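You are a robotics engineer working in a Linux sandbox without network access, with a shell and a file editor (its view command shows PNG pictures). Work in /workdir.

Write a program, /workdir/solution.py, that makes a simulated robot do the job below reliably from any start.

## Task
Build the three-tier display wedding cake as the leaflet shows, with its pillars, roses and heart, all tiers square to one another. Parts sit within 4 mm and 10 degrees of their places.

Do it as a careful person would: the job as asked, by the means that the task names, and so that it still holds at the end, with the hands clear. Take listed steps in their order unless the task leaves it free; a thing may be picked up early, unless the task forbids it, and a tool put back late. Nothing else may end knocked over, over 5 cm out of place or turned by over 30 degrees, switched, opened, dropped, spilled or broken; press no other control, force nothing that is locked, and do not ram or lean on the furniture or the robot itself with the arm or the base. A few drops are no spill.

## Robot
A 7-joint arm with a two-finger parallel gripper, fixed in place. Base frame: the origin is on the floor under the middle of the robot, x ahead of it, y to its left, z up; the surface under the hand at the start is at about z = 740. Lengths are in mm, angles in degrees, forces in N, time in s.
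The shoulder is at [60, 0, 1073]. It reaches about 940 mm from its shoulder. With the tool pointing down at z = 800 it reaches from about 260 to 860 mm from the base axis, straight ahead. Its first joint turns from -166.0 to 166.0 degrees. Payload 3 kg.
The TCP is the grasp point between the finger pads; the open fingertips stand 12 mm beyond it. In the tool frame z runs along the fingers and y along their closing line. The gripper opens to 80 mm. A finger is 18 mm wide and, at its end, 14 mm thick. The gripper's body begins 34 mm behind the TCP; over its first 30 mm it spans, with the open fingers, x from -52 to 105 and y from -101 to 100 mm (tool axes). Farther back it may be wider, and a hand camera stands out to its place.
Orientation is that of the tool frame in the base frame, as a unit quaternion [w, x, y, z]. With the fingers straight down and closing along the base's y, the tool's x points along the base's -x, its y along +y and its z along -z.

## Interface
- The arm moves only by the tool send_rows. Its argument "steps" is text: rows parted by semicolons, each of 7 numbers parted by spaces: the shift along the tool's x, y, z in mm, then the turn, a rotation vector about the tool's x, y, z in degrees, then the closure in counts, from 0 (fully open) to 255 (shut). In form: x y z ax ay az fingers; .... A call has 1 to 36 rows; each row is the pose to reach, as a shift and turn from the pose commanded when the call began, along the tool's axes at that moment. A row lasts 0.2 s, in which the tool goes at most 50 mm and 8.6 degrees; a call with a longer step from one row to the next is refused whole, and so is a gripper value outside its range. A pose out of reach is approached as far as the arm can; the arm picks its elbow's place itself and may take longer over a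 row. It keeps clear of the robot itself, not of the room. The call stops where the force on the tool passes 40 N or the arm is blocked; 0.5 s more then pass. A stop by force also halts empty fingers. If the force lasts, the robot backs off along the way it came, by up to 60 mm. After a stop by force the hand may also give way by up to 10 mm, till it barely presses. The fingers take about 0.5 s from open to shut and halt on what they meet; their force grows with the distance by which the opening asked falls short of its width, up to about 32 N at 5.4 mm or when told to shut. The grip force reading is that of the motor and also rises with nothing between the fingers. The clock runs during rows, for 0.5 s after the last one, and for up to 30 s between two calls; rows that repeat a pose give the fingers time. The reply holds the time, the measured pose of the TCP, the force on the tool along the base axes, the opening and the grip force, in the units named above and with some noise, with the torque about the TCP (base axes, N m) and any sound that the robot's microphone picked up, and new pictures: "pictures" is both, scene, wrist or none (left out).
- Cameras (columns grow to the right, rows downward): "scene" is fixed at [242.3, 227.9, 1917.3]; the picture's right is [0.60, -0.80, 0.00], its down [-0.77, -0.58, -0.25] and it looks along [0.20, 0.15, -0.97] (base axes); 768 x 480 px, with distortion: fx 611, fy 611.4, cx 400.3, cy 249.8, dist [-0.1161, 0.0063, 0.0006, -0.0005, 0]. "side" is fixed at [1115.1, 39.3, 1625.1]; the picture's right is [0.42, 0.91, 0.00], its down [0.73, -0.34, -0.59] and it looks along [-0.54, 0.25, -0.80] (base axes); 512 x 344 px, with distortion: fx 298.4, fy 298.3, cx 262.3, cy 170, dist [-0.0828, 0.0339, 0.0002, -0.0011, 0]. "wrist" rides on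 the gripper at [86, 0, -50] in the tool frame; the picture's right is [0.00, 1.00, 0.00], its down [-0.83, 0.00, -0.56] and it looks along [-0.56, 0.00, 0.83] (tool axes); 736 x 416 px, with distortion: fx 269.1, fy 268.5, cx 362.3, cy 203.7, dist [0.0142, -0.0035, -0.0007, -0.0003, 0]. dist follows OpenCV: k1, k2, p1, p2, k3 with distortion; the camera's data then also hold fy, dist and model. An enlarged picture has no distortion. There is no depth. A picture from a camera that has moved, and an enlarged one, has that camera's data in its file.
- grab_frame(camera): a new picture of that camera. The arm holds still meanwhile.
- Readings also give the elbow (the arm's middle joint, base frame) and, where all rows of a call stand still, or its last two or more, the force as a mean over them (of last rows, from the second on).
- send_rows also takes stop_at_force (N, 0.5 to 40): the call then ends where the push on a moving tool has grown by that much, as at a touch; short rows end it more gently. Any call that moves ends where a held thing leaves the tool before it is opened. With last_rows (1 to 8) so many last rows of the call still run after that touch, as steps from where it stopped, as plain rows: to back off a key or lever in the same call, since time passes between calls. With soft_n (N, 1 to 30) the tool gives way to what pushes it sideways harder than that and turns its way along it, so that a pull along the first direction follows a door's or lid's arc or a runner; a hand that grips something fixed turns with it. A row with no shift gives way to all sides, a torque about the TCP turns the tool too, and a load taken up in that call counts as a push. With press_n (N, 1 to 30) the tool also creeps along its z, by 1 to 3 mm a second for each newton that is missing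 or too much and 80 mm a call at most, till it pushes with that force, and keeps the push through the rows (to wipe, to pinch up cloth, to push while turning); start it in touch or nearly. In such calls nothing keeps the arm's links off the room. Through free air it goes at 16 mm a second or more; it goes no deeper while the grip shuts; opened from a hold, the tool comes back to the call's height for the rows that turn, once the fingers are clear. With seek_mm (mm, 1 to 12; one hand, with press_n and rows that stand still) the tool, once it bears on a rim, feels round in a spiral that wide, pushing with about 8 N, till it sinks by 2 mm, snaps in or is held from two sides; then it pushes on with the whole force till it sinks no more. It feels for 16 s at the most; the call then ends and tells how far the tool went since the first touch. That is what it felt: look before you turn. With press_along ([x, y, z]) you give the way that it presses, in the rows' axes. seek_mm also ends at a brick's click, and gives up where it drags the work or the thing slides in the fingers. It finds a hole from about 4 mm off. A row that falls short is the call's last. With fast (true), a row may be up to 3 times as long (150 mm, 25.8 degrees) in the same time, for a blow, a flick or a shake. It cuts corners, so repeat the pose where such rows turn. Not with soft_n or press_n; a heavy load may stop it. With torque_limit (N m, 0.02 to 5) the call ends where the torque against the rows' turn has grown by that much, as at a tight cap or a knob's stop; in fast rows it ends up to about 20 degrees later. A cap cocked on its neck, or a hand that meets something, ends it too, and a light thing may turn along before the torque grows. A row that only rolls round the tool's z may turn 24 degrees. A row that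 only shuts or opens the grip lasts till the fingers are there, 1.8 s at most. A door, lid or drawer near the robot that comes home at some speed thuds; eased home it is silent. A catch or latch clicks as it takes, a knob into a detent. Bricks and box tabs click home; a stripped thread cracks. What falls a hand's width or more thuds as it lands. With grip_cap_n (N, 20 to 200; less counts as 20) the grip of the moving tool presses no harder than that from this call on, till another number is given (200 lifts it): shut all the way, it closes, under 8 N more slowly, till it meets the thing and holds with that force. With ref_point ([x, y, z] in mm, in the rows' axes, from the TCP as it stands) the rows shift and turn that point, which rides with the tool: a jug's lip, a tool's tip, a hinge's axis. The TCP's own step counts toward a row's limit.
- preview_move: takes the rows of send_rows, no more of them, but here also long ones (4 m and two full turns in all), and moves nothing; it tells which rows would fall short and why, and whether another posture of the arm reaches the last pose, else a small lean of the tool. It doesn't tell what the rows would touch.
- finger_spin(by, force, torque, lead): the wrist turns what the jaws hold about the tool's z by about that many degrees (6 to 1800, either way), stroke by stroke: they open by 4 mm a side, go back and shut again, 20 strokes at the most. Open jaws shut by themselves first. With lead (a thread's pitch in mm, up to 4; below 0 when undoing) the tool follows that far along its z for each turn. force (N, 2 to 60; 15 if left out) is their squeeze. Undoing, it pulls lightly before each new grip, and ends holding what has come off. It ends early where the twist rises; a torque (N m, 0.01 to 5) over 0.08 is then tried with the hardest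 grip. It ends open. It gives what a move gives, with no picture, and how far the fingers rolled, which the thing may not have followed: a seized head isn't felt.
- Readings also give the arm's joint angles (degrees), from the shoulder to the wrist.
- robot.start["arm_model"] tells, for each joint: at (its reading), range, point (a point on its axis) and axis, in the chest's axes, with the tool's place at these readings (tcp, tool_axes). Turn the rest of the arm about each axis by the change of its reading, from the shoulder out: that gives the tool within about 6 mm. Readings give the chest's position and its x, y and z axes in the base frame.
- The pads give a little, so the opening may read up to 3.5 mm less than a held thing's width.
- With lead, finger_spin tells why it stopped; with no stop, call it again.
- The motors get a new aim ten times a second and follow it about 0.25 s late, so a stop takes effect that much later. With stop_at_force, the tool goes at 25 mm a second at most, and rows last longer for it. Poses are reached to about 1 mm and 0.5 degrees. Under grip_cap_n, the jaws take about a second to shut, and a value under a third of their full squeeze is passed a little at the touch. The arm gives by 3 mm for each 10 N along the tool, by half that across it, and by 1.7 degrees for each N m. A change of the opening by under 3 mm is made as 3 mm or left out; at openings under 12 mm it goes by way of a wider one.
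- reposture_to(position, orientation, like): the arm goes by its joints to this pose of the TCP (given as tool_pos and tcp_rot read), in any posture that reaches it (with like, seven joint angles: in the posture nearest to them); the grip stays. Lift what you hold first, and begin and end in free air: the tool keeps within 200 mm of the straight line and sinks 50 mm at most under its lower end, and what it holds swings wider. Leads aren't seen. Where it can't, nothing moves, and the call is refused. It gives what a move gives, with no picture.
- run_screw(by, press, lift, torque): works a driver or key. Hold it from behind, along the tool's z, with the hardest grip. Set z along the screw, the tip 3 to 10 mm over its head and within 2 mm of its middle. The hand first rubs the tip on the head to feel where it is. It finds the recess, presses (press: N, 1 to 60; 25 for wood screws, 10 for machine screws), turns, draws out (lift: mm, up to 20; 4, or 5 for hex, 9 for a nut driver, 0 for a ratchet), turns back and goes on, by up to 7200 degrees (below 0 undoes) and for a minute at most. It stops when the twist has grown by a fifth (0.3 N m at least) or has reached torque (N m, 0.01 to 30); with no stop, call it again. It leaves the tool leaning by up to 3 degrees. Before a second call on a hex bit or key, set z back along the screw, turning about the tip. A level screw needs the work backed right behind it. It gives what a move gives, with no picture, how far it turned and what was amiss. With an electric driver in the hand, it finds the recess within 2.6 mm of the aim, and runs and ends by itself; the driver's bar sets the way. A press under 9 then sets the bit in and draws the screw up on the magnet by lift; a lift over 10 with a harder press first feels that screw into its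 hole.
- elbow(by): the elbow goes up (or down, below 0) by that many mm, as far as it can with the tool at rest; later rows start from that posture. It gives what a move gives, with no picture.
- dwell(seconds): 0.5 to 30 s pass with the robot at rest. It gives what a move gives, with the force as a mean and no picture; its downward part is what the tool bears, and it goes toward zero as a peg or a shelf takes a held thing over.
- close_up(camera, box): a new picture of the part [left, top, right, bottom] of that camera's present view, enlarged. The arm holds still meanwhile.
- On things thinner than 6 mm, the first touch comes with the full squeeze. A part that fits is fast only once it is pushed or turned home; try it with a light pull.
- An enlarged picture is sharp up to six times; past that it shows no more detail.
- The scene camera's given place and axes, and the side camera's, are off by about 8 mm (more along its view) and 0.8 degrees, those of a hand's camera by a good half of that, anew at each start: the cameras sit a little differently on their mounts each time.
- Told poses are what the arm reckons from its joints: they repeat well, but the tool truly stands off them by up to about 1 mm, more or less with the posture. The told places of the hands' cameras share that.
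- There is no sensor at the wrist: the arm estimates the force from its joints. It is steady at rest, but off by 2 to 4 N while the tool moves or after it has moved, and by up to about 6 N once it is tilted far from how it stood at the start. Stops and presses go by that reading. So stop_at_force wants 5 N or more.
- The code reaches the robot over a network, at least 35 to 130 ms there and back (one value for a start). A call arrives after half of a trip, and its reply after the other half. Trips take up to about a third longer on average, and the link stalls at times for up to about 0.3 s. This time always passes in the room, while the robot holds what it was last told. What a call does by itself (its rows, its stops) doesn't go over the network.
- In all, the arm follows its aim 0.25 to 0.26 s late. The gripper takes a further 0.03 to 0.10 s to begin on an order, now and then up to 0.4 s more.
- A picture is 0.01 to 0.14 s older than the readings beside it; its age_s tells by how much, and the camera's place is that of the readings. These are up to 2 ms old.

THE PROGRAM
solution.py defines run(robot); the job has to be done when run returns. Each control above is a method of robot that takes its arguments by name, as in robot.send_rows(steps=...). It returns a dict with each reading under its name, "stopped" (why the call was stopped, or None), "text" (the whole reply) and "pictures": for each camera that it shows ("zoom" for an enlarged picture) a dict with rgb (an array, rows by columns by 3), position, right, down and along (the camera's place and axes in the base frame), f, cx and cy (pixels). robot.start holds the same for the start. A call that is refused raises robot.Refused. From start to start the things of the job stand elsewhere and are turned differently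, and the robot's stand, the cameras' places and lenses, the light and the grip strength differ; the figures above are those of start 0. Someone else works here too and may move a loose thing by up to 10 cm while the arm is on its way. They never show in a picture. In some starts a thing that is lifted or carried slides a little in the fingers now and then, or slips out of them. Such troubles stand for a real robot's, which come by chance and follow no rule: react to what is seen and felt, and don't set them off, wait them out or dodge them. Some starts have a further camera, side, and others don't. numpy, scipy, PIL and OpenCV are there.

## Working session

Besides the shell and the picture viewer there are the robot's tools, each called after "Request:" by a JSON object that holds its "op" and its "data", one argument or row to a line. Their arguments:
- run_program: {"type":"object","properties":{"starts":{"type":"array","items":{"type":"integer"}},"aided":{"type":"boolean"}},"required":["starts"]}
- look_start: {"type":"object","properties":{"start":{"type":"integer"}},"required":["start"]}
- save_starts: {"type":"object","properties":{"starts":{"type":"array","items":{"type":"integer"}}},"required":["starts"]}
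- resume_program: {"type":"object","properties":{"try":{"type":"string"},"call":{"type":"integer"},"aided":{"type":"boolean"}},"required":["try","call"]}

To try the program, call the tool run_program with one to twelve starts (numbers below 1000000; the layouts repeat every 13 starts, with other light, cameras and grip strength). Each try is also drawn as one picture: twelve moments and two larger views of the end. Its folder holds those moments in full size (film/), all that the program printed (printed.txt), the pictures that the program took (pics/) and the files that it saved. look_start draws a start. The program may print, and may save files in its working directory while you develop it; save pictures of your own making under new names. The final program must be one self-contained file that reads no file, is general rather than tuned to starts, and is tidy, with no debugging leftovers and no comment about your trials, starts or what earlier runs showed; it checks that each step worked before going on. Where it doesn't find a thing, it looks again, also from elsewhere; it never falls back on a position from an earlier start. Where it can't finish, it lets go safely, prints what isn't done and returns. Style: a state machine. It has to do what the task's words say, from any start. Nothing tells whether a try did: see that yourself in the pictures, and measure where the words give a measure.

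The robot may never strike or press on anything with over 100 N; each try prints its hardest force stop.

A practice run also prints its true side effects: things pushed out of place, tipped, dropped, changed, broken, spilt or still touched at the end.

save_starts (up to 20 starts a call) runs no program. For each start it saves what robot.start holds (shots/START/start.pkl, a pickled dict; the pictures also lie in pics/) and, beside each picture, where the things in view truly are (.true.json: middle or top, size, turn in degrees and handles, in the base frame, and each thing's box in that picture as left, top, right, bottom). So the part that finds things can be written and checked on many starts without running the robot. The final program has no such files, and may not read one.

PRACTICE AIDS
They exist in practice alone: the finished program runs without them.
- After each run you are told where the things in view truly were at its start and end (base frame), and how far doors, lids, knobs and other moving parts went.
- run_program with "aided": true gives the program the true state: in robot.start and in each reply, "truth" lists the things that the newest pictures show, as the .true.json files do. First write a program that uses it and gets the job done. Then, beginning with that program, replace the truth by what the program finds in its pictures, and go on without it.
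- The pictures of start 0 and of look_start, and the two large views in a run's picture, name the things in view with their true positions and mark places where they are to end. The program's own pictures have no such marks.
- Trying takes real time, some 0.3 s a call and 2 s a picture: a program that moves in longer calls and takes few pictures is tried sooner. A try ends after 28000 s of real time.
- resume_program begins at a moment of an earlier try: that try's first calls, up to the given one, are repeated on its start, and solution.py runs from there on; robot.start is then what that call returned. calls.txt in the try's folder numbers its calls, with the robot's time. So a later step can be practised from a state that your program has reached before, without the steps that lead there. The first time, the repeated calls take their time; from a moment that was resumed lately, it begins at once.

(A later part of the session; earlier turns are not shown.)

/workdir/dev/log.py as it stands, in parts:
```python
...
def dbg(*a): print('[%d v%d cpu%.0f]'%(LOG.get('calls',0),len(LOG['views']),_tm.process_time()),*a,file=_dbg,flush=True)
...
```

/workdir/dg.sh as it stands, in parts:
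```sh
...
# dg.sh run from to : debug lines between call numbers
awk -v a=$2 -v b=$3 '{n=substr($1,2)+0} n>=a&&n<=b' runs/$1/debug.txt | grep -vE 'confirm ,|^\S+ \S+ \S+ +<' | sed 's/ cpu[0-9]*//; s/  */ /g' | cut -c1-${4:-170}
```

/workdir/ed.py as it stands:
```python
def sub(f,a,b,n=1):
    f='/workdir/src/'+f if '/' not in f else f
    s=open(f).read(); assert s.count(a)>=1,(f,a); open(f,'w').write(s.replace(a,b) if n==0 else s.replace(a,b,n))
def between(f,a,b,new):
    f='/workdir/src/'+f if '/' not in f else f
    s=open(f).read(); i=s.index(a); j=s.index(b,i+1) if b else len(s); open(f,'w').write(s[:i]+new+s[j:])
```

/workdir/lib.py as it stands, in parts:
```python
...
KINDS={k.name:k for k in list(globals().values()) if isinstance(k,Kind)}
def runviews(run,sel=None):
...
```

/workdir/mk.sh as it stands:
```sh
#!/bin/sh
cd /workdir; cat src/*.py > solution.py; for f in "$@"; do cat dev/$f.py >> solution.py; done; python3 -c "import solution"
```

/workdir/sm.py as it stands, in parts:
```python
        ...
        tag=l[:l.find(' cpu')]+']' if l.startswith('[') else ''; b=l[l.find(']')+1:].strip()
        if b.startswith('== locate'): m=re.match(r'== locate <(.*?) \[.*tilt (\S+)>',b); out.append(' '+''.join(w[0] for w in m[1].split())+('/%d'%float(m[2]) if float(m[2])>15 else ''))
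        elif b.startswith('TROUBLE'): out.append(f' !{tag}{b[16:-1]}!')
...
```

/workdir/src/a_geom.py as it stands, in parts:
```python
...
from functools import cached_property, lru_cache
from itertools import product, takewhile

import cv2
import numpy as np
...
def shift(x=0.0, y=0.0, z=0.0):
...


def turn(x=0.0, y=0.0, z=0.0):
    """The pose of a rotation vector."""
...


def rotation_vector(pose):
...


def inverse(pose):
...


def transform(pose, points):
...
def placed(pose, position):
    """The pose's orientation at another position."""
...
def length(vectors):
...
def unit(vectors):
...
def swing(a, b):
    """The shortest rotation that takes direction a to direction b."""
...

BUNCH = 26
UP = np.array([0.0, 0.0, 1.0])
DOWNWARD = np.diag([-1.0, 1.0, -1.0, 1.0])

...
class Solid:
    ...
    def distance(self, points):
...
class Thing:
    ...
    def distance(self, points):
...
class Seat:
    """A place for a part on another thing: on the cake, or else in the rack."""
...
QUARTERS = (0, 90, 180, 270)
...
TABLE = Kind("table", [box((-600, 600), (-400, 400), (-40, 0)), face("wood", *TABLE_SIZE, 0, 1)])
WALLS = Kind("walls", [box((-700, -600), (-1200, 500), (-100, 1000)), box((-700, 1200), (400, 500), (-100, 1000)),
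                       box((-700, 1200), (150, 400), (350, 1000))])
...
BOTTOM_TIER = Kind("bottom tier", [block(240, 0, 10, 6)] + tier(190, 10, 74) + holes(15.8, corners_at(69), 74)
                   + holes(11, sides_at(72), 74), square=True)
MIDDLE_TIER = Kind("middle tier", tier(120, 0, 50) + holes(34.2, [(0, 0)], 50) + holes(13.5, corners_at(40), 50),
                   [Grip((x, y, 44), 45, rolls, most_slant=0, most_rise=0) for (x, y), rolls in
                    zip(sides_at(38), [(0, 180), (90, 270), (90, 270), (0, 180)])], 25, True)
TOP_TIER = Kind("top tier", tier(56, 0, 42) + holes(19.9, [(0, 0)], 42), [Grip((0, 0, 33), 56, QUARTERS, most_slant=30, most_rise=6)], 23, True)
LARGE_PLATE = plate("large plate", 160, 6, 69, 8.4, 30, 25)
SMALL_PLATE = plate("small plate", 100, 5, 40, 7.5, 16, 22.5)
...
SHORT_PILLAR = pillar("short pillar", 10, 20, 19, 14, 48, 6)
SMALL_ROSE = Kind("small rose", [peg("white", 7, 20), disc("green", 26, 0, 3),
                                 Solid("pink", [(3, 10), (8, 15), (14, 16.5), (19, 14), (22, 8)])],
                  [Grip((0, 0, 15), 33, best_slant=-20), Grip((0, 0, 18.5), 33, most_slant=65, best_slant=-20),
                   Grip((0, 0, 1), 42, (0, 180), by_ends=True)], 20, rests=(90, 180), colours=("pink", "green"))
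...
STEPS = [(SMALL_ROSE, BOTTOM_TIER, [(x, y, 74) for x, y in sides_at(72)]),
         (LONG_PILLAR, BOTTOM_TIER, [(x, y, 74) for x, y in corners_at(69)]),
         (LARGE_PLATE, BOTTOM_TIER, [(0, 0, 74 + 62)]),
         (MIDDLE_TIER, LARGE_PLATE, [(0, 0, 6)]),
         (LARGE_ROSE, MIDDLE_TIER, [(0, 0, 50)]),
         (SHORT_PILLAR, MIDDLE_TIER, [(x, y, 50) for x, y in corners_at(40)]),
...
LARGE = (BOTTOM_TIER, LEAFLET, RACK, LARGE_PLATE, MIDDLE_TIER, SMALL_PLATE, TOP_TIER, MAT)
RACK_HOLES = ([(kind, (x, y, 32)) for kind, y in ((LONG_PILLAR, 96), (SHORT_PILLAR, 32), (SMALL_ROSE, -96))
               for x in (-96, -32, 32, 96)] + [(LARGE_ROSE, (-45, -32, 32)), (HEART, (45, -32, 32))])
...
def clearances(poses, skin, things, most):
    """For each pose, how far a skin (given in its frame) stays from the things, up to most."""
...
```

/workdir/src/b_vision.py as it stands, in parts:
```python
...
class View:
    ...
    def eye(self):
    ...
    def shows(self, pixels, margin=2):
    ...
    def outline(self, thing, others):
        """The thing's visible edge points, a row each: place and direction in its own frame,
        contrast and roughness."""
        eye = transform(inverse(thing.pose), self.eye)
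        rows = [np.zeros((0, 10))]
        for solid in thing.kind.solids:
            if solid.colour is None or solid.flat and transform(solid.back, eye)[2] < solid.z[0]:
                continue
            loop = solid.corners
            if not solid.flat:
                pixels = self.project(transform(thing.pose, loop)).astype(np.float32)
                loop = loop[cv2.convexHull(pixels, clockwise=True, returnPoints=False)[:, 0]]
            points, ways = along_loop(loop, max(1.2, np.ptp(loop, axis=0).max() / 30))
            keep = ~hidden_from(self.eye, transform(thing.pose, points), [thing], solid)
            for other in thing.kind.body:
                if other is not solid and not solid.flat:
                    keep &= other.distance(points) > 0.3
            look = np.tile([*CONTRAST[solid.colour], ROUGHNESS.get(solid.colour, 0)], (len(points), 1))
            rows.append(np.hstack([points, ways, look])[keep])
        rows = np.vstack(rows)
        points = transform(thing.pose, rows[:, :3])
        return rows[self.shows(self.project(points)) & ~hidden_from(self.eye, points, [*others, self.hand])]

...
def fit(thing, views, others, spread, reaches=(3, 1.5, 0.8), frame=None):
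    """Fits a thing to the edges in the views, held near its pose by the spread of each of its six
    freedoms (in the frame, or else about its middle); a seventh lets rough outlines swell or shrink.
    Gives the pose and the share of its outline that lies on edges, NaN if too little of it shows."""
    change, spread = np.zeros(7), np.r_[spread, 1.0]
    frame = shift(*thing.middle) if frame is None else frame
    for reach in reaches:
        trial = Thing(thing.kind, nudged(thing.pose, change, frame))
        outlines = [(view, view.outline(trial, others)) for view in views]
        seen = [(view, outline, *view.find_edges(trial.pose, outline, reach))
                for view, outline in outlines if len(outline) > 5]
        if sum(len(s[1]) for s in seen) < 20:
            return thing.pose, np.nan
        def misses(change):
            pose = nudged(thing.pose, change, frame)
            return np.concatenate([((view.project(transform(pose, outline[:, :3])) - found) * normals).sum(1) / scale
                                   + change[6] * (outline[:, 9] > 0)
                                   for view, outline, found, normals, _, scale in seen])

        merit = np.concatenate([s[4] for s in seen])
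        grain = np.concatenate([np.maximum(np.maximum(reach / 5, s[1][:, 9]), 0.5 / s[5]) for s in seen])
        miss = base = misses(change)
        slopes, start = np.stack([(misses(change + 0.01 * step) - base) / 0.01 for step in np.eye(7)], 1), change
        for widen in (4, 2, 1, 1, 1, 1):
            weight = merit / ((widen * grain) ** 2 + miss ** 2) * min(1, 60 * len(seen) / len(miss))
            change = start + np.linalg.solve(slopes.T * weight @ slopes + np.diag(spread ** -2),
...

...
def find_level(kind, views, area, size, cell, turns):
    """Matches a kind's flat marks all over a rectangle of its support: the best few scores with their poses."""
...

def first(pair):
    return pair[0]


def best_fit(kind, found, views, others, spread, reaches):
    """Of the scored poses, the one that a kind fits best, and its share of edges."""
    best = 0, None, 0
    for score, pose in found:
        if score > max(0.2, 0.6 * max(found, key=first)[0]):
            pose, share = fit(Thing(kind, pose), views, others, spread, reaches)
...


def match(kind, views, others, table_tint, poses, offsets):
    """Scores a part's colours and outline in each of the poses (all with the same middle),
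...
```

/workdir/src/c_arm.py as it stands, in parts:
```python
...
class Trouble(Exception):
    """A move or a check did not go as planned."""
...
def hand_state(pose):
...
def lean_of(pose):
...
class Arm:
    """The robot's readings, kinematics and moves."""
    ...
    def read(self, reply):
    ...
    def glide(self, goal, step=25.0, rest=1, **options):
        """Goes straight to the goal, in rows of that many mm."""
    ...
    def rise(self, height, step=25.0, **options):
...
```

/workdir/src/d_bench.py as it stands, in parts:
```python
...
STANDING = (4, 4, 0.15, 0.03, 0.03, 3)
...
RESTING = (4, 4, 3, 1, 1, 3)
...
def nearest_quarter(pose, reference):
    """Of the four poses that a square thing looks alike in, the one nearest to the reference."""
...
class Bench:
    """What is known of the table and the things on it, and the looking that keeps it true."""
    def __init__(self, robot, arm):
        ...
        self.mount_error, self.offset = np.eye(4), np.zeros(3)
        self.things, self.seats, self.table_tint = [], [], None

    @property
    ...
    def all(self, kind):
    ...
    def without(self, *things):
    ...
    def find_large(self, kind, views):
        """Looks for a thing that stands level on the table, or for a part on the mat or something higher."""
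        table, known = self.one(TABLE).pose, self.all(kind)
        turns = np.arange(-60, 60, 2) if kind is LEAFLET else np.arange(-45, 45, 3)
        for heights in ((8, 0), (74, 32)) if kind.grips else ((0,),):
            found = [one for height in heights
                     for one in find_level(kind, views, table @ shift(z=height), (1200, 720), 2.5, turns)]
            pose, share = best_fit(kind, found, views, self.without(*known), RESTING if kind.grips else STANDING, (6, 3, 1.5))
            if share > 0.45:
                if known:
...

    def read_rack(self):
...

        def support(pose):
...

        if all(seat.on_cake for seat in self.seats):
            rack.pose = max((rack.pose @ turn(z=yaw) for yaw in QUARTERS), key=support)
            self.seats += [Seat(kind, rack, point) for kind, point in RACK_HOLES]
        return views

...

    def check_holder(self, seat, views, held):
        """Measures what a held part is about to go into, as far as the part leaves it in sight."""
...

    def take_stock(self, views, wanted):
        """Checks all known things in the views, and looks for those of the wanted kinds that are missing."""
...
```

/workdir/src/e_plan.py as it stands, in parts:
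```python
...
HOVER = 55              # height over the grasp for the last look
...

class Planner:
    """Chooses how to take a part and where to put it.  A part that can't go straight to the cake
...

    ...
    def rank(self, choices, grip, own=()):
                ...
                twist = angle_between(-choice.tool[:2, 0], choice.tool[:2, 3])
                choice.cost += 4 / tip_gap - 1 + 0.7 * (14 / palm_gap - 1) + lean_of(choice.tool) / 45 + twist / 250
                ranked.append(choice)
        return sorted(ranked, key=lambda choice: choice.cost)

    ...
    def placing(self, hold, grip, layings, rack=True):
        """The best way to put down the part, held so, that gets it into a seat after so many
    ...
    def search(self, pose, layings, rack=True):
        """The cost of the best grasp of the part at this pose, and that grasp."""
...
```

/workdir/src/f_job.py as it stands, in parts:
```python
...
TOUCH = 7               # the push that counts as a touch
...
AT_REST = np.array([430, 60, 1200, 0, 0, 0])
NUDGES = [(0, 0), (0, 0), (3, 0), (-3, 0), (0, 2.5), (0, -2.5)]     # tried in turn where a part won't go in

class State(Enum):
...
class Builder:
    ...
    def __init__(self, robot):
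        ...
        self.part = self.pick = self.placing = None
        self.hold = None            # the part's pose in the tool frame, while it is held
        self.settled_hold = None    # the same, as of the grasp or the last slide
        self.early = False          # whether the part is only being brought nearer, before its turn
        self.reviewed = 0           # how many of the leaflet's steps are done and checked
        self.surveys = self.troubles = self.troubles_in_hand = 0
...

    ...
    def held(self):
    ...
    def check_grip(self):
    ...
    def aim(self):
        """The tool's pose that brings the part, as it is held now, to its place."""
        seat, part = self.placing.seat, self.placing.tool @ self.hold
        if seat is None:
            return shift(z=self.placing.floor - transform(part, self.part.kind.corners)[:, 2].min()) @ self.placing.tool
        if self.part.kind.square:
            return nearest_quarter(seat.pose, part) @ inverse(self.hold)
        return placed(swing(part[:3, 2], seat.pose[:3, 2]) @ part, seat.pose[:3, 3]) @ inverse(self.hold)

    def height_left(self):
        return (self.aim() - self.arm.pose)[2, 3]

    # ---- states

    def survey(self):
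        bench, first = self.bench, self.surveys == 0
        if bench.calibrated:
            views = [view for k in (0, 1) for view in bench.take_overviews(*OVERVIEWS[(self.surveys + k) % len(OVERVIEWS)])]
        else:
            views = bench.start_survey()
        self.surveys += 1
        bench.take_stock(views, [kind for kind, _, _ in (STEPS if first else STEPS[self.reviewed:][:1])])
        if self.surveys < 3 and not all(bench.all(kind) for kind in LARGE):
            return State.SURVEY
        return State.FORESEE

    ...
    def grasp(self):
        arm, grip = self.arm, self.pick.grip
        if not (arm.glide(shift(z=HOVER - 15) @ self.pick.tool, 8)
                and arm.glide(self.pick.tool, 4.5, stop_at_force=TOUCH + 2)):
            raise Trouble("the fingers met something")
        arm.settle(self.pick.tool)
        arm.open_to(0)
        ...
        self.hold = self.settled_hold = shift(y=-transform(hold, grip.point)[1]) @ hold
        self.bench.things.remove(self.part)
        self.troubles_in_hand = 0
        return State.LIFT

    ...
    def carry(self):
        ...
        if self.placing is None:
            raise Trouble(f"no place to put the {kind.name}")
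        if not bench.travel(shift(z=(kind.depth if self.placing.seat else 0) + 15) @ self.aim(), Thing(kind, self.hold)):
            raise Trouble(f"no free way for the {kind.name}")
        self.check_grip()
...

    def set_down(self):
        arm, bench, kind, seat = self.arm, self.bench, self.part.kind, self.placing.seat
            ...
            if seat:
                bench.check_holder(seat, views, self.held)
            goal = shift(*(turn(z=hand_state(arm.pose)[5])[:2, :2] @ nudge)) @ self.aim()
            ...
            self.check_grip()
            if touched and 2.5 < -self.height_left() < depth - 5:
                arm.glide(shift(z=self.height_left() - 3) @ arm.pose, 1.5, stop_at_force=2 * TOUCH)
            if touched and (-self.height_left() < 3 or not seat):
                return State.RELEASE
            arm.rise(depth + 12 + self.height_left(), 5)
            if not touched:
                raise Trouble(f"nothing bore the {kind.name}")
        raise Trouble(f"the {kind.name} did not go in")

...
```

View /workdir/v/m.png

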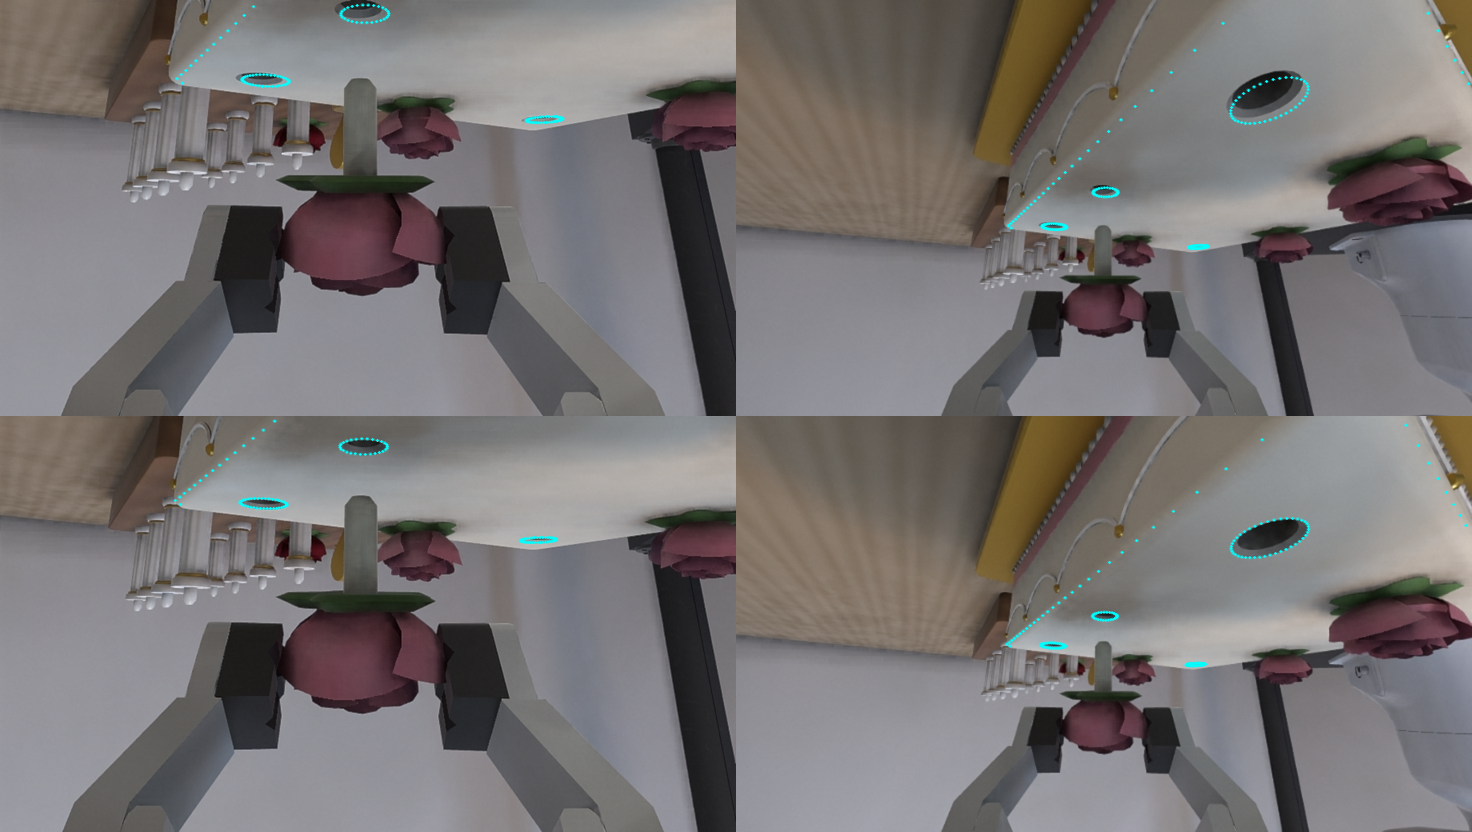

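```bash
cd /workdir; cat > t2.py <<'E'
from ed import *
f='src/b_vision.py'
sub(f,'''    freedoms (in the frame, or else about its middle); a seventh lets rough outlines swell or shrink.
    Gives the pose and the share of its outline that lies on edges, NaN if too little of it shows."""
    change, spread = np.zeros(7), np.r_[spread, 1.0]''','''    freedoms (in the frame, or else about its middle); two more let rough and smooth outlines swell.
    Gives the pose and the share of its outline that lies on edges, NaN if too little of it shows."""
    change, spread = np.zeros(8), np.r_[spread, 1.0, 0.15]''')
sub(f,"+ change[6] * (outline[:, 9] > 0)","+ np.where(outline[:, 9] > 0, change[6], change[7])")
sub(f,"np.eye(7)], 1), change","np.eye(8)], 1), change")
sub(f,"solid.flat and transform(solid.back, eye)[2] < solid.z[0]:","solid.flat and unit(eye - solid.middle) @ solid.frame[:3, 2] < 0.2:")
E
python3 t2.py; cat > t.py <<'E'
from lib import *
import re
def arr(s): return np.array([float(x) for x in s.split()])
res=[]
for d in sorted(glob.glob('runs/01[34]_*')):
    L=open(d+'/debug.txt').read().split('\n'); kind=None; st=''; todo=[]
    for l in L:
        b=l[l.find(']')+1:].strip(); tag=l[:l.find(' cpu')]
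        if b.startswith('== '): st=b.split()[1]
        if b.startswith('== locate'): kind=re.match(r'== locate <(.*?) \[',b)[1]
        if kind!='small rose': continue
        if b.startswith('opening'):
            m=re.findall(r'\[(.*?)\]',b); p,ax=arr(m[0]),arr(m[1])
        if b.startswith('placing'): seat=b[b.find('seat'):] if 'seat' in b else None; new=True
        if st=='set_down' and seat and abs(ax[0])>0.5 and new and b.startswith('fit small rose') and 'hand' in b:
            todo.append((int(re.search(r'\[v(\d+)\]',b)[1]),p,ax)); new=False
    if not todo: continue
    V,_=runviews(d[5:],[i+k for i,_,_ in todo for k in (0,1)]); V={v.index:v for v in V}
    for i,p,ax in todo:
        v=V[i]; tool=v.e['tool']; H=placed(swing(UP,ax),p)
        pose,share=fit(Thing(SMALL_ROSE,tool@H),[v],[],(0.4,1,1,1,2,1),(5,3,1.5,.8),tool)
        tip=transform(H,(0,0,-20)); t=transform(inverse(tool)@pose,(0,0,-20))-tip; ray=unit(tip-[86,0,-50])
        h=[t for t in v.things if t.kind is BOTTOM_TIER][0]
        hp,hs=fit(h,[v,V[i+1]],[o for o in v.things if o is not h]+[Thing(SMALL_ROSE,pose)],(2,2,.3,.1,.1,.7))
        W=transform(tool,tip); W[2]=814; dh=transform(hp@inverse(h.pose),W)-W; Y=turn(z=hand_state(tool)[5])[:3,:3]
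        print(d[5:],i,'ax %.2f'%ax[0],'ray %.1f y %.1f share %.2f'%(t@ray,t[1],share),'holder %.2f'%hs,dh@Y); res.append(t@ray)
print(np.mean(res),np.std(res))
E
python3 t.py
```

```text
013_start2 47 ax -0.82 ray 1.6 y 0.5 share 1.00 holder nan [0. 0. 0.]
013_start4 58 ax -0.86 ray -0.7 y 0.3 share 0.93 holder nan [0. 0. 0.]
013_start4 93 ax -0.77 ray -1.0 y -0.6 share 0.93 holder 1.00 [-0.27  0.   -0.35]
014_start26 63 ax -0.77 ray 1.3 y -0.4 share 1.00 holder nan [-0. -0.  0.]
014_start26 71 ax -0.87 ray 0.9 y -0.8 share 0.93 holder nan [0. 0. 0.]
014_start26 79 ax -0.64 ray 1.6 y -0.7 share 0.99 holder 0.90 [-1.68 -1.81 -0.38]
014_start27 31 ax -0.87 ray 1.3 y 0.2 share 1.00 holder nan [-0.  0. -0.]
014_start27 67 ax -0.57 ray 1.3 y -0.0 share 0.95 holder 0.94 [-0.54 -0.11 -0.15]
014_start28 32 ax -0.82 ray 2.7 y -1.1 share 0.91 holder nan [-0. -0.  0.]
014_start30 60 ax -0.86 ray 1.6 y -0.0 share 1.00 holder nan [0. 0. 0.]
014_start30 68 ax -0.87 ray 1.1 y 0.5 share 1.00 holder nan [-0.  0.  0.]
014_start38 38 ax -0.87 ray 1.4 y -0.4 share 0.99 holder nan [-0.  0.  0.]
014_start38 87 ax -0.71 ray 0.7 y -0.6 share 1.00 holder 0.26 [ 0.54 -1.78  0.02]
014_start38 97 ax -0.82 ray 1.2 y 0.2 share 0.96 holder nan [-0. -0.  0.]
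014_start38 156 ax -0.64 ray 2.6 y -0.1 share 0.99 holder 0.89 [-0.28 -1.01  0.9 ]
1.17168764840534 0.9540099044170194
```

```bash
cd /workdir; cat > t.py <<'E'
from lib import *
import re,collections
def arr(s): return np.array([float(x) for x in s.split()])
R=collections.defaultdict(list)
for d in sorted(glob.glob('runs/01[34]_*')):
    L=open(d+'/debug.txt').read().split('\n'); kind=None; st=''
    for l in L:
        b=l[l.find(']')+1:].strip()
        if b.startswith('== '): st=b.split()[1]
        if b.startswith('== locate'): m=re.match(r'== locate <(.*?) \[.*tilt (\S+)>',b); kind=m[1]; lay=float(m[2])>20
        if b.startswith('opening'):
            m=re.findall(r'\[(.*?)\]',b); p,ax=arr(m[0]),arr(m[1]); new=True
        if st=='set_down' and new and b.startswith('fit') and 'hand' in b:
            new=False
            m=re.findall(r'\[(.*?)\]',b); dd,r=arr(m[1]),arr(m[2]); tip=p-KINDS[kind].depth*ax; t=transform(shift(*dd)@turn(*r),tip)-tip
            if abs(ax[2])>0.3 and ax[2]<0: R[kind,lay].append(np.r_[dd,r,t,t@unit(tip-[86,0,-50])])
for k,v in R.items(): print(k,len(v),np.median(v,0),'\n      sd',np.std(v,0))
E
python3 t.py
```

```text
('small rose', False) 21 [ 0.03 -0.03  0.57 -0.09 -0.64  0.   -0.39  0.03  0.57  0.64] 
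      sd [0.06 0.55 0.38 0.29 0.89 0.06 0.66 0.71 0.34 0.51]
('small rose', True) 19 [-0.06 -0.2   0.68  0.04 -0.84 -0.08 -0.42 -0.05  0.95  1.27] 
      sd [0.15 0.5  0.89 0.33 0.96 0.47 0.63 0.79 1.04 1.02]
('long pillar', False) 28 [-0.26  0.11 -0.44  0.29  0.08 -0.01 -0.07 -0.44 -0.45 -0.43] 
      sd [0.19 0.52 0.35 0.64 0.36 0.08 0.55 0.71 0.35 0.4 ]
('large plate', False) 7 [-0.06 -0.01 -0.11 -0.02 -0.01  0.07 -0.01 -0.03 -0.11 -0.02] 
      sd [0.19 0.56 0.12 0.08 0.05 0.07 0.19 0.57 0.12 0.19]
('middle tier', False) 7 [-0.21 -0.12  0.01  0.03 -0.02 -0.03 -0.26 -0.34 -0.02  0.37] 
      sd [0.17 0.56 1.39 0.16 0.1  0.22 0.2  0.64 1.42 1.13]
('large rose', False) 7 [-0.25  0.06 -0.28 -0.03 -2.19  0.02 -1.53  0.26  0.08  1.05] 
      sd [0.12 0.33 0.22 0.25 1.48 0.06 1.   0.46 0.33 0.87]
('short pillar', False) 27 [-0.29  0.03 -0.4   0.21  0.56  0.    0.36 -0.18 -0.41 -0.52] 
      sd [0.15 0.56 0.45 0.7  0.17 0.08 0.23 0.55 0.45 0.4 ]
('small plate', False) 6 [ 0.08 -0.32  0.17 -0.06  0.03  0.04  0.05 -0.29  0.17  0.16] 
      sd [0.35 0.44 0.23 0.12 0.14 0.25 0.33 0.49 0.23 0.23]
('top tier', False) 7 [-0.25 -0.62  0.33 -0.05 -0.69 -0.11 -0.66 -0.9   0.31  0.96] 
      sd [0.66 0.68 0.8  0.31 0.85 0.17 0.8  0.88 0.79 0.83]
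('heart', False) 4 [-0.05 -0.12 -0.4   0.03 -0.18 -0.18 -0.27 -0.05 -0.39 -0.26] 
      sd [0.11 0.47 0.25 0.16 0.23 0.27 0.24 0.43 0.24 0.14]
('heart', True) 1 [-0.05  0.24  0.34 -0.15  0.09  0.06  0.02  0.38  0.3   0.24] 
      sd [0. 0. 0. 0. 0. 0. 0. 0. 0. 0.]
```

```bash
cd /workdir; cat > t2.py <<'E'
from ed import *
f='src/b_vision.py'
sub(f,'''    freedoms (in the frame, or else about its middle); two more let rough and smooth outlines swell.
    Gives the pose and the share of its outline that lies on edges, NaN if too little of it shows."""
    change, spread = np.zeros(8), np.r_[spread, 1.0, 0.15]''','''    freedoms (in the frame, or else about its middle); a seventh lets rough outlines swell or shrink.
    Gives the pose and the share of its outline that lies on edges, NaN if too little of it shows."""
    change, spread = np.zeros(7), np.r_[spread, 1.0]''')
sub(f,"+ np.where(outline[:, 9] > 0, change[6], change[7])","+ change[6] * (outline[:, 9] > 0)")
sub(f,"np.eye(8)], 1), change","np.eye(7)], 1), change")
E
python3 t2.py; cat ed.py; cat > t.py <<'E'
from lib import *
for d in sorted(glob.glob('runs/01[14]_*'))[::2]:
    V,L=runviews(d[5:],lambda e:e['tag']=='survey'); 
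    V=[v for v in V if v.lens is not None and v.index<12 and v.eye[2]>1050]
    ref=[e for e in L['views'] if e['tag']=='locate']
    T=[Thing(KINDS[n],P) for n,P in (ref[0] if ref else L['views'][-1])['things']]
    table=T[0].pose; print(d[5:],len(V),end=': ')
    for kind in (LARGE_PLATE,MIDDLE_TIER,SMALL_PLATE,TOP_TIER):
        true=[t for t in T if t.kind is kind]; others=[t for t in T if t.kind is not kind and not t.kind.colours and t.kind not in (TABLE,WALLS)]
        out=[]
        for h in (8,0,74,32):
            for sc,p in find_level(kind,V,table@shift(z=h),(1200,720),2.5,np.arange(-45,45,3)):
                if sc>0.25:
                    ok=true and length(true[0].pose[:2,3]-p[:2,3])<25
                    gap=clearances([p],kind.skin,others,5)[0]
                    if ok and h==8 or (not ok and gap>-4): 
                        sup=min(t.distance(p[None,:3,3])[0] for t in others+T[:1])
                        out.append('%s%.2f/%.2f%s'%('T' if ok else 'h%d:'%h,sc,fit(Thing(kind,p),V,others,RESTING,(6,3,1.5))[1],'' if sup<4 else 'air'))
        print(kind.name[:7],out,end=' ')
    print()
E
python3 t.py | tr -d "',"
```

```text
def sub(f,a,b,n=1):
    f='/workdir/src/'+f if '/' not in f else f
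    s=open(f).read(); assert s.count(a)>=1,(f,a); open(f,'w').write(s.replace(a,b) if n==0 else s.replace(a,b,n))
def between(f,a,b,new):
    f='/workdir/src/'+f if '/' not in f else f
    s=open(f).read(); i=s.index(a); j=s.index(b,i+1) if b else len(s); open(f,'w').write(s[:i]+new+s[j:])
011_start0 6: large p [T0.71/0.76 T0.33/0.37 T0.31/0.32 T0.30/0.35 h74:0.32/0.18 h74:0.32/0.20 h74:0.32/0.19 h74:0.32/0.19 h32:0.31/0.31air] middle  [T0.69/0.77 h8:0.26/0.27 h0:0.29/0.21] small p [T0.59/0.81 T0.29/0.34 h8:0.29/0.39 h8:0.28/0.37 h0:0.26/0.00 h0:0.26/0.22 h74:0.31/0.21air h74:0.25/0.20] top tie [T0.73/0.86 h8:0.34/0.68air h0:0.35/0.73 h0:0.32/0.48 h0:0.32/0.49 h74:0.30/0.45air] 
011_start10 3: large p [h8:0.50/0.70air h8:0.28/0.31air h0:0.40/0.50 h0:0.29/0.41 h74:0.33/0.13 h74:0.32/0.15 h74:0.31/0.15 h74:0.31/0.17 h32:0.49/0.64air h32:0.25/0.20air] middle  [h8:0.52/0.57air h8:0.32/0.19air h0:0.44/0.36 h0:0.39/0.45 h74:0.34/0.26air h74:0.31/0.28air h32:0.53/0.56air] small p [h8:0.47/0.62air h0:0.43/0.57 h0:0.38/0.59 h74:0.27/0.18 h74:0.26/0.19 h74:0.26/0.25air h74:0.26/0.25air h32:0.48/0.67air h32:0.31/0.17air h32:0.30/0.20air] top tie [h8:0.57/0.68air h8:0.39/0.72air h0:0.38/0.70 h0:0.38/0.48 h0:0.35/0.49 h0:0.34/0.74 h74:0.32/0.29 h74:0.30/0.30air h74:0.28/0.24 h74:0.27/0.25air h32:0.56/0.68air h32:0.36/0.21air h32:0.36/0.32air h32:0.35/0.31air] 
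011_start12 6: large p [T0.74/0.82 T0.33/0.36 T0.32/0.33 h74:0.30/0.24 h74:0.30/0.18 h74:0.29/0.20 h74:0.28/0.19] middle  [T0.75/0.78 T0.26/0.27] small p [T0.71/0.83 T0.30/0.34 h8:0.30/0.39 T0.30/0.32 h74:0.28/0.18air h74:0.27/0.19air] top tie [T0.62/0.85air h8:0.43/0.70air h0:0.43/0.73 h0:0.35/0.41] 
011_start4 6: large p [T0.73/0.75 T0.33/0.31 T0.31/0.32 h74:0.34/0.25 h74:0.33/0.25 h74:0.31/0.24 h74:0.30/0.21] middle  [T0.74/0.76 T0.27/0.25 h8:0.26/0.45 T0.25/0.28 h0:0.27/0.51] small p [T0.64/0.81 h8:0.30/0.71air T0.29/0.30 h8:0.28/0.45 h0:0.27/0.74 h74:0.26/0.22 h32:0.32/0.59] top tie [T0.77/0.84 h8:0.36/0.73air h0:0.39/0.83 h0:0.32/0.51] 
011_start6 6: large p [T0.71/0.75 T0.33/0.27 T0.31/0.34 T0.30/0.31 h74:0.35/0.18 h74:0.35/0.17 h74:0.35/0.20 h74:0.34/0.18 h32:0.26/0.24air] middle  [T0.75/0.73 T0.26/0.29] small p [T0.48/0.80 h8:0.28/0.37 h8:0.28/0.39 T0.27/0.28 h0:0.28/0.00 h0:0.26/0.12 h74:0.29/0.26air h74:0.28/0.28air h74:0.27/0.24 h74:0.26/0.22 h32:0.27/0.55] top tie [T0.75/0.87 h0:0.33/0.53 h74:0.29/0.50air h74:0.29/0.24air h74:0.25/0.32air h74:0.25/nanair] 
011_start8 6: large p [T0.71/0.77 h8:0.31/0.29 T0.31/0.27 T0.29/0.32 h0:0.30/0.29 h0:0.29/0.25 h74:0.33/0.24 h74:0.33/0.19 h74:0.31/0.18 h74:0.30/0.19 h32:0.29/0.25air] middle  [T0.75/0.75 T0.26/0.27 h8:0.26/0.25 h0:0.26/0.24 h0:0.25/0.40] small p [T0.69/0.84 h8:0.29/0.36 T0.29/0.32 T0.29/0.35 h0:0.27/0.49 h74:0.29/0.19air] top tie [T0.72/0.90 h8:0.41/0.70 h0:0.42/0.62 h74:0.31/0.53 h74:0.27/0.25air h74:0.27/nanair] 
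014_start26 6: large p [T0.71/0.80 T0.32/0.37 T0.31/0.33 T0.30/0.36 h74:0.33/0.17 h74:0.32/0.20 h74:0.30/0.15 h74:0.29/0.19 h32:0.31/0.28air] middle  [T0.69/0.76 h8:0.25/0.26 h0:0.29/0.20] small p [T0.60/0.78 T0.31/0.32 h8:0.29/0.36 h8:0.28/0.36 h0:0.27/0.37 h0:0.26/0.17 h74:0.29/0.15air h74:0.26/0.25 h32:0.29/0.46] top tie [T0.72/0.89 h8:0.33/0.47air h0:0.33/0.48 h74:0.27/0.42air] 
014_start28 6: large p [T0.68/0.66 T0.32/0.29 T0.31/0.31 T0.31/0.28 h74:0.32/0.15 h74:0.31/0.16 h74:0.29/0.14 h74:0.29/0.13] middle  [T0.72/0.51 T0.25/0.19] small p [T0.58/0.61 h8:0.27/0.35 T0.26/0.25 h74:0.27/0.18air h32:0.27/0.49 h32:0.27/0.27air] top tie [T0.60/0.75air h8:0.34/0.69air h0:0.33/0.62 h0:0.30/0.38 h74:0.25/nanair] 
014_start32 6: large p [T0.74/0.82 T0.33/0.34 T0.32/0.32 T0.31/0.38 h0:0.30/0.26 h74:0.34/0.24 h74:0.33/0.22 h74:0.32/0.24 h74:0.30/0.17] middle  [T0.75/0.83] small p [T0.49/0.84 h8:0.30/0.40 h8:0.29/0.45 T0.28/0.34 h0:0.26/0.00 h0:0.26/0.78 h0:0.25/0.09 h74:0.27/0.22air h74:0.26/0.18 h74:0.25/0.28 h74:0.25/0.28 h32:0.28/0.57] top tie [T0.76/0.91 h0:0.33/0.77 h74:0.27/0.50air h74:0.26/0.33air h74:0.26/0.28air] 
```

```bash
cd /workdir; cat > t2.py <<'E'
from ed import *
sub('b_vision.py',"if score > max(0.2, 0.6 * max(found, key=first)[0]):","if score > max(0.2 + 13 / kind.radius, 0.6 * max(found, key=first)[0]):")
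sub('b_vision.py','''"""Of the scored poses, the one that a kind fits best, and its share of edges."""''','''"""Of the scored poses, the one that a kind fits best, and its share of edges.  The smaller
    the kind, the more easily it scores by chance."""''')
f='d_bench.py'
sub(f,'''            found = [one for height in heights
                     for one in find_level(kind, views, table @ shift(z=height), (1200, 720), 2.5, turns)]
            pose, share = best_fit(kind, found, views, self.without(*known), RESTING if kind.grips else STANDING, (6, 3, 1.5))
            if share > 0.45:''','''            found = [one for height in heights
                     for one in find_level(kind, views, table @ shift(z=height), (1200, 720), 2.5, turns)]
            pose, share = best_fit(kind, found, views, others, RESTING if kind.grips else STANDING, (6, 3, 1.5))
            if share > 0.4:''')
sub(f,'''        table, known = self.one(TABLE).pose, self.all(kind)
''','''        table, known, others = self.one(TABLE).pose, self.all(kind), self.without(*self.all(kind))
''')
sub(f,'''            rack.pose = max((rack.pose @ turn(z=yaw) for yaw in QUARTERS), key=support)
            self.seats += [Seat(kind, rack, point) for kind, point in RACK_HOLES]
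''','''            pillars, rack.pose = max(((support(pose), pose) for pose in (rack.pose @ turn(z=yaw) for yaw in QUARTERS)),
                                     key=first)
            if pillars > 4:
                self.seats += [Seat(kind, rack, point) for kind, point in RACK_HOLES]
            else:
                self.things.remove(rack)
''')
between(f,"    def check_holder(","    def take_stock",'''    def sight_seat(self, seat, views, held):
        """The pose of a seat as it shows from the arm's present posture, past the held part."""
        holder = seat.holder
        pose, share = fit(holder, views, [*self.without(holder), held], (2, 2, 0.3, 0.1, 0.1, 0.7))
        if share < 0.2 and held.kind.colours:
            raise Trouble(f"the {holder.kind.name} has moved")
        return pose @ shift(*seat.point) if share > 0.5 else seat.pose

''')
sub(f,"self.things, self.seats, self.table_tint = [], [], None","self.things, self.seats, self.table_tint = [], [], None\n        self.mishaps = []                                   # poses of the tool that have not worked")
sub('e_plan.py','''                choice.cost += 4 / tip_gap - 1 + 0.7 * (14 / palm_gap - 1) + lean_of(choice.tool) / 45 + twist / 250
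''','''                choice.cost += 4 / tip_gap - 1 + 0.7 * (14 / palm_gap - 1) + lean_of(choice.tool) / 45 + twist / 250
                choice.cost += 2 * sum(alike(choice.tool, pose) for pose in self.bench.mishaps)
''')
sub('e_plan.py','''class Planner:''','''def alike(pose, other):
    difference = inverse(pose) @ other
    return length(difference[:3, 3]) < 12 and length(rotation_vector(difference)) < 20


class Planner:''')
f='f_job.py'
sub(f,"NUDGES = [(0, 0), (0, 0), (3, 0), (-3, 0), (0, 2.5), (0, -2.5)]     # tried in turn where a part won't go in",
"NUDGES = [(0, 0), (1, 0), (3, 0), (-2.5, 0), (0, 2.5), (0, -2.5), (5.5, 0)]   # tried where a part won't go in")
sub(f,"        self.hold = None            # the","        self.target = None          # the pose of the placing's seat, as last seen\n        self.hold = None            # the")
sub(f,'''        seat, part = self.placing.seat, self.placing.tool @ self.hold
        if seat is None:''','''        part = self.placing.tool @ self.hold
        if self.placing.seat is None:''')
sub(f,"nearest_quarter(seat.pose, part) @ inverse(self.hold)","nearest_quarter(self.target, part) @ inverse(self.hold)")
sub(f,"return placed(swing(part[:3, 2], seat.pose[:3, 2]) @ part, seat.pose[:3, 3]) @ inverse(self.hold)","return placed(swing(part[:3, 2], self.target[:3, 2]) @ part, self.target[:3, 3]) @ inverse(self.hold)")
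sub(f,'''    def height_left(self):
        return (self.aim() - self.arm.pose)[2, 3]
''','''    def height_left(self):
        return (self.arm.pose - self.aim())[2, 3]

    def push_home(self):
        """Eases a part on that has stopped in the mouth of its seat.  The hand gives way toward the
        middle at each stop, so each push starts from where the last one ended."""
        before = self.part.kind.depth - 1.5
        while 2.5 < self.height_left() < before - 0.5:
            before = self.height_left()
            self.arm.rise(-before - 4, 1.5, stop_at_force=2 * TOUCH)
            self.check_grip()
''')
sub(f,'''        bench, first = self.bench, self.surveys == 0
''','''        bench, steps = self.bench, STEPS[self.reviewed:][:1] if self.stocked else STEPS
''')
sub(f,'''        bench.take_stock(views, [kind for kind, _, _ in (STEPS if first else STEPS[self.reviewed:][:1])])
        if self.surveys < 3 and not all(bench.all(kind) for kind in LARGE):
            return State.SURVEY
        return State.FORESEE''','''        bench.take_stock(views, [kind for kind, _, _ in steps])
        self.stocked |= self.surveys > 2 or all(bench.all(kind) for kind in LARGE)
        return State.FORESEE if self.stocked else State.SURVEY''')
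sub(f,"        self.reviewed = 0  ","        self.stocked = False        # whether everything has been looked for\n        self.reviewed = 0  ")
sub(f,'''        if not (arm.glide(shift(z=HOVER - 15) @ self.pick.tool, 8)
                and arm.glide(self.pick.tool, 4.5, stop_at_force=TOUCH + 2)):
            raise Trouble("the fingers met something")
''','''        self.bench.mishaps.append(self.pick.tool)
        if not (arm.glide(shift(z=HOVER - 15) @ self.pick.tool, 4.5, stop_at_force=2 * TOUCH)
                and arm.glide(self.pick.tool, 4.5, stop_at_force=TOUCH + 2)):
            raise Trouble("the fingers met something")
''')
sub(f,'''        self.bench.things.remove(self.part)
''','''        self.bench.things.remove(self.part)
        self.bench.mishaps.pop()
''')
sub(f,'''            raise Trouble(f"no place to put the {kind.name}")
''','''            raise Trouble(f"no place to put the {kind.name}")
        self.target = self.placing.seat.pose if self.placing.seat else None
''')
sub(f,"bench.check_holder(seat, views, self.held)","self.target = bench.sight_seat(seat, views, self.held)")
sub(f,'''            if touched and 2.5 < -self.height_left() < depth - 5:
                arm.glide(shift(z=self.height_left() - 3) @ arm.pose, 1.5, stop_at_force=2 * TOUCH)
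            if touched and (-self.height_left() < 3 or not seat):
                return State.RELEASE
            arm.rise(depth + 12 + self.height_left(), 5)
            if not touched:
                raise Trouble(f"nothing bore the {kind.name}")
''','''            if touched and seat:
                self.push_home()
            if touched and self.height_left() < (3 if seat else 8):
                return State.RELEASE
            arm.rise(depth + 12 - self.height_left(), 5)
            if not (touched and seat):
                break
        bench.mishaps.append(self.placing.tool)
''')
sub(f,'''raise Trouble(f"the {kind.name} did not go in")''','''raise Trouble(f"the {kind.name} did not come to rest in its place")''')
E
python3 t2.py; cat >> dev/log.py <<'E'
_settle=Arm.settle
def _s(self,goal):
    _settle(self,goal); m=inverse(self.pose)@goal
    if length(m[:3,3])>.35 or length(rotation_vector(m))>.3: dbg('   settle miss',(goal-self.pose)[:3,3],rotation_vector(m))
Arm.settle=_s
_ss=Bench.sight_seat
def _s2(self,seat,views,held):
    r=_ss(self,seat,views,held); dbg('   seat seen off by',(r-seat.pose)[:3,3]); return r
Bench.sight_seat=_s2
E
./mk.sh log tr; rm -f debug.txt; grep -n "first" src/c_arm.py src/f_job.py
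```

```text
src/c_arm.py:95:        """Corners for the way between two states of the hand: first low and plain ones, then any."""
src/c_arm.py:99:            first, last = np.r_[start[:2], height, start[3:]], np.r_[end[:2], height, end[3:]]
src/c_arm.py:100:            middle = (first[:3] + last[:3]) / 2
src/c_arm.py:104:                yield [first, *via, last]
src/c_arm.py:108:            first, last = (np.r_[state[:2], draw(state[2], min(height, state[2] + 200)), state[3:]] for state in (start, end))
src/c_arm.py:109:            yield [first, *(np.r_[unit(state[:2]) * draw(430, max(430, length(state[:2]))), height,
src/c_arm.py:146:        for first in range(0, len(poses), 36):
src/c_arm.py:147:            steps = [inverse(self.pose) @ pose for pose in poses[first:first + 36]]
src/f_job.py:77:            best = max(best, (np.nan_to_num(share) - slide / 200 - abs(swung) / 400, pose), key=first)
```

```bash
cd /workdir; cat > t2.py <<'E'
from ed import *
import glob,re
sub('f_job.py',"(3 if seat else 8)","(3 if seat else 8 + 10 * self.troubles_in_hand)")
sub('b_vision.py','''def first(pair):
    return pair[0]


''','')
for f in glob.glob('src/*.py'):
    s=open(f).read().replace('key=first','key=FIRST'); open(f,'w').write(s)
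sub('a_geom.py',"from itertools import product, takewhile\n","from itertools import product, takewhile\nfrom operator import itemgetter\n")
sub('a_geom.py',"BUNCH = 26\n","BUNCH = 26\nFIRST = itemgetter(0)\n")
E
python3 t2.py; ./mk.sh log tr; rm -f debug.txt
```

```text
(no output)
```

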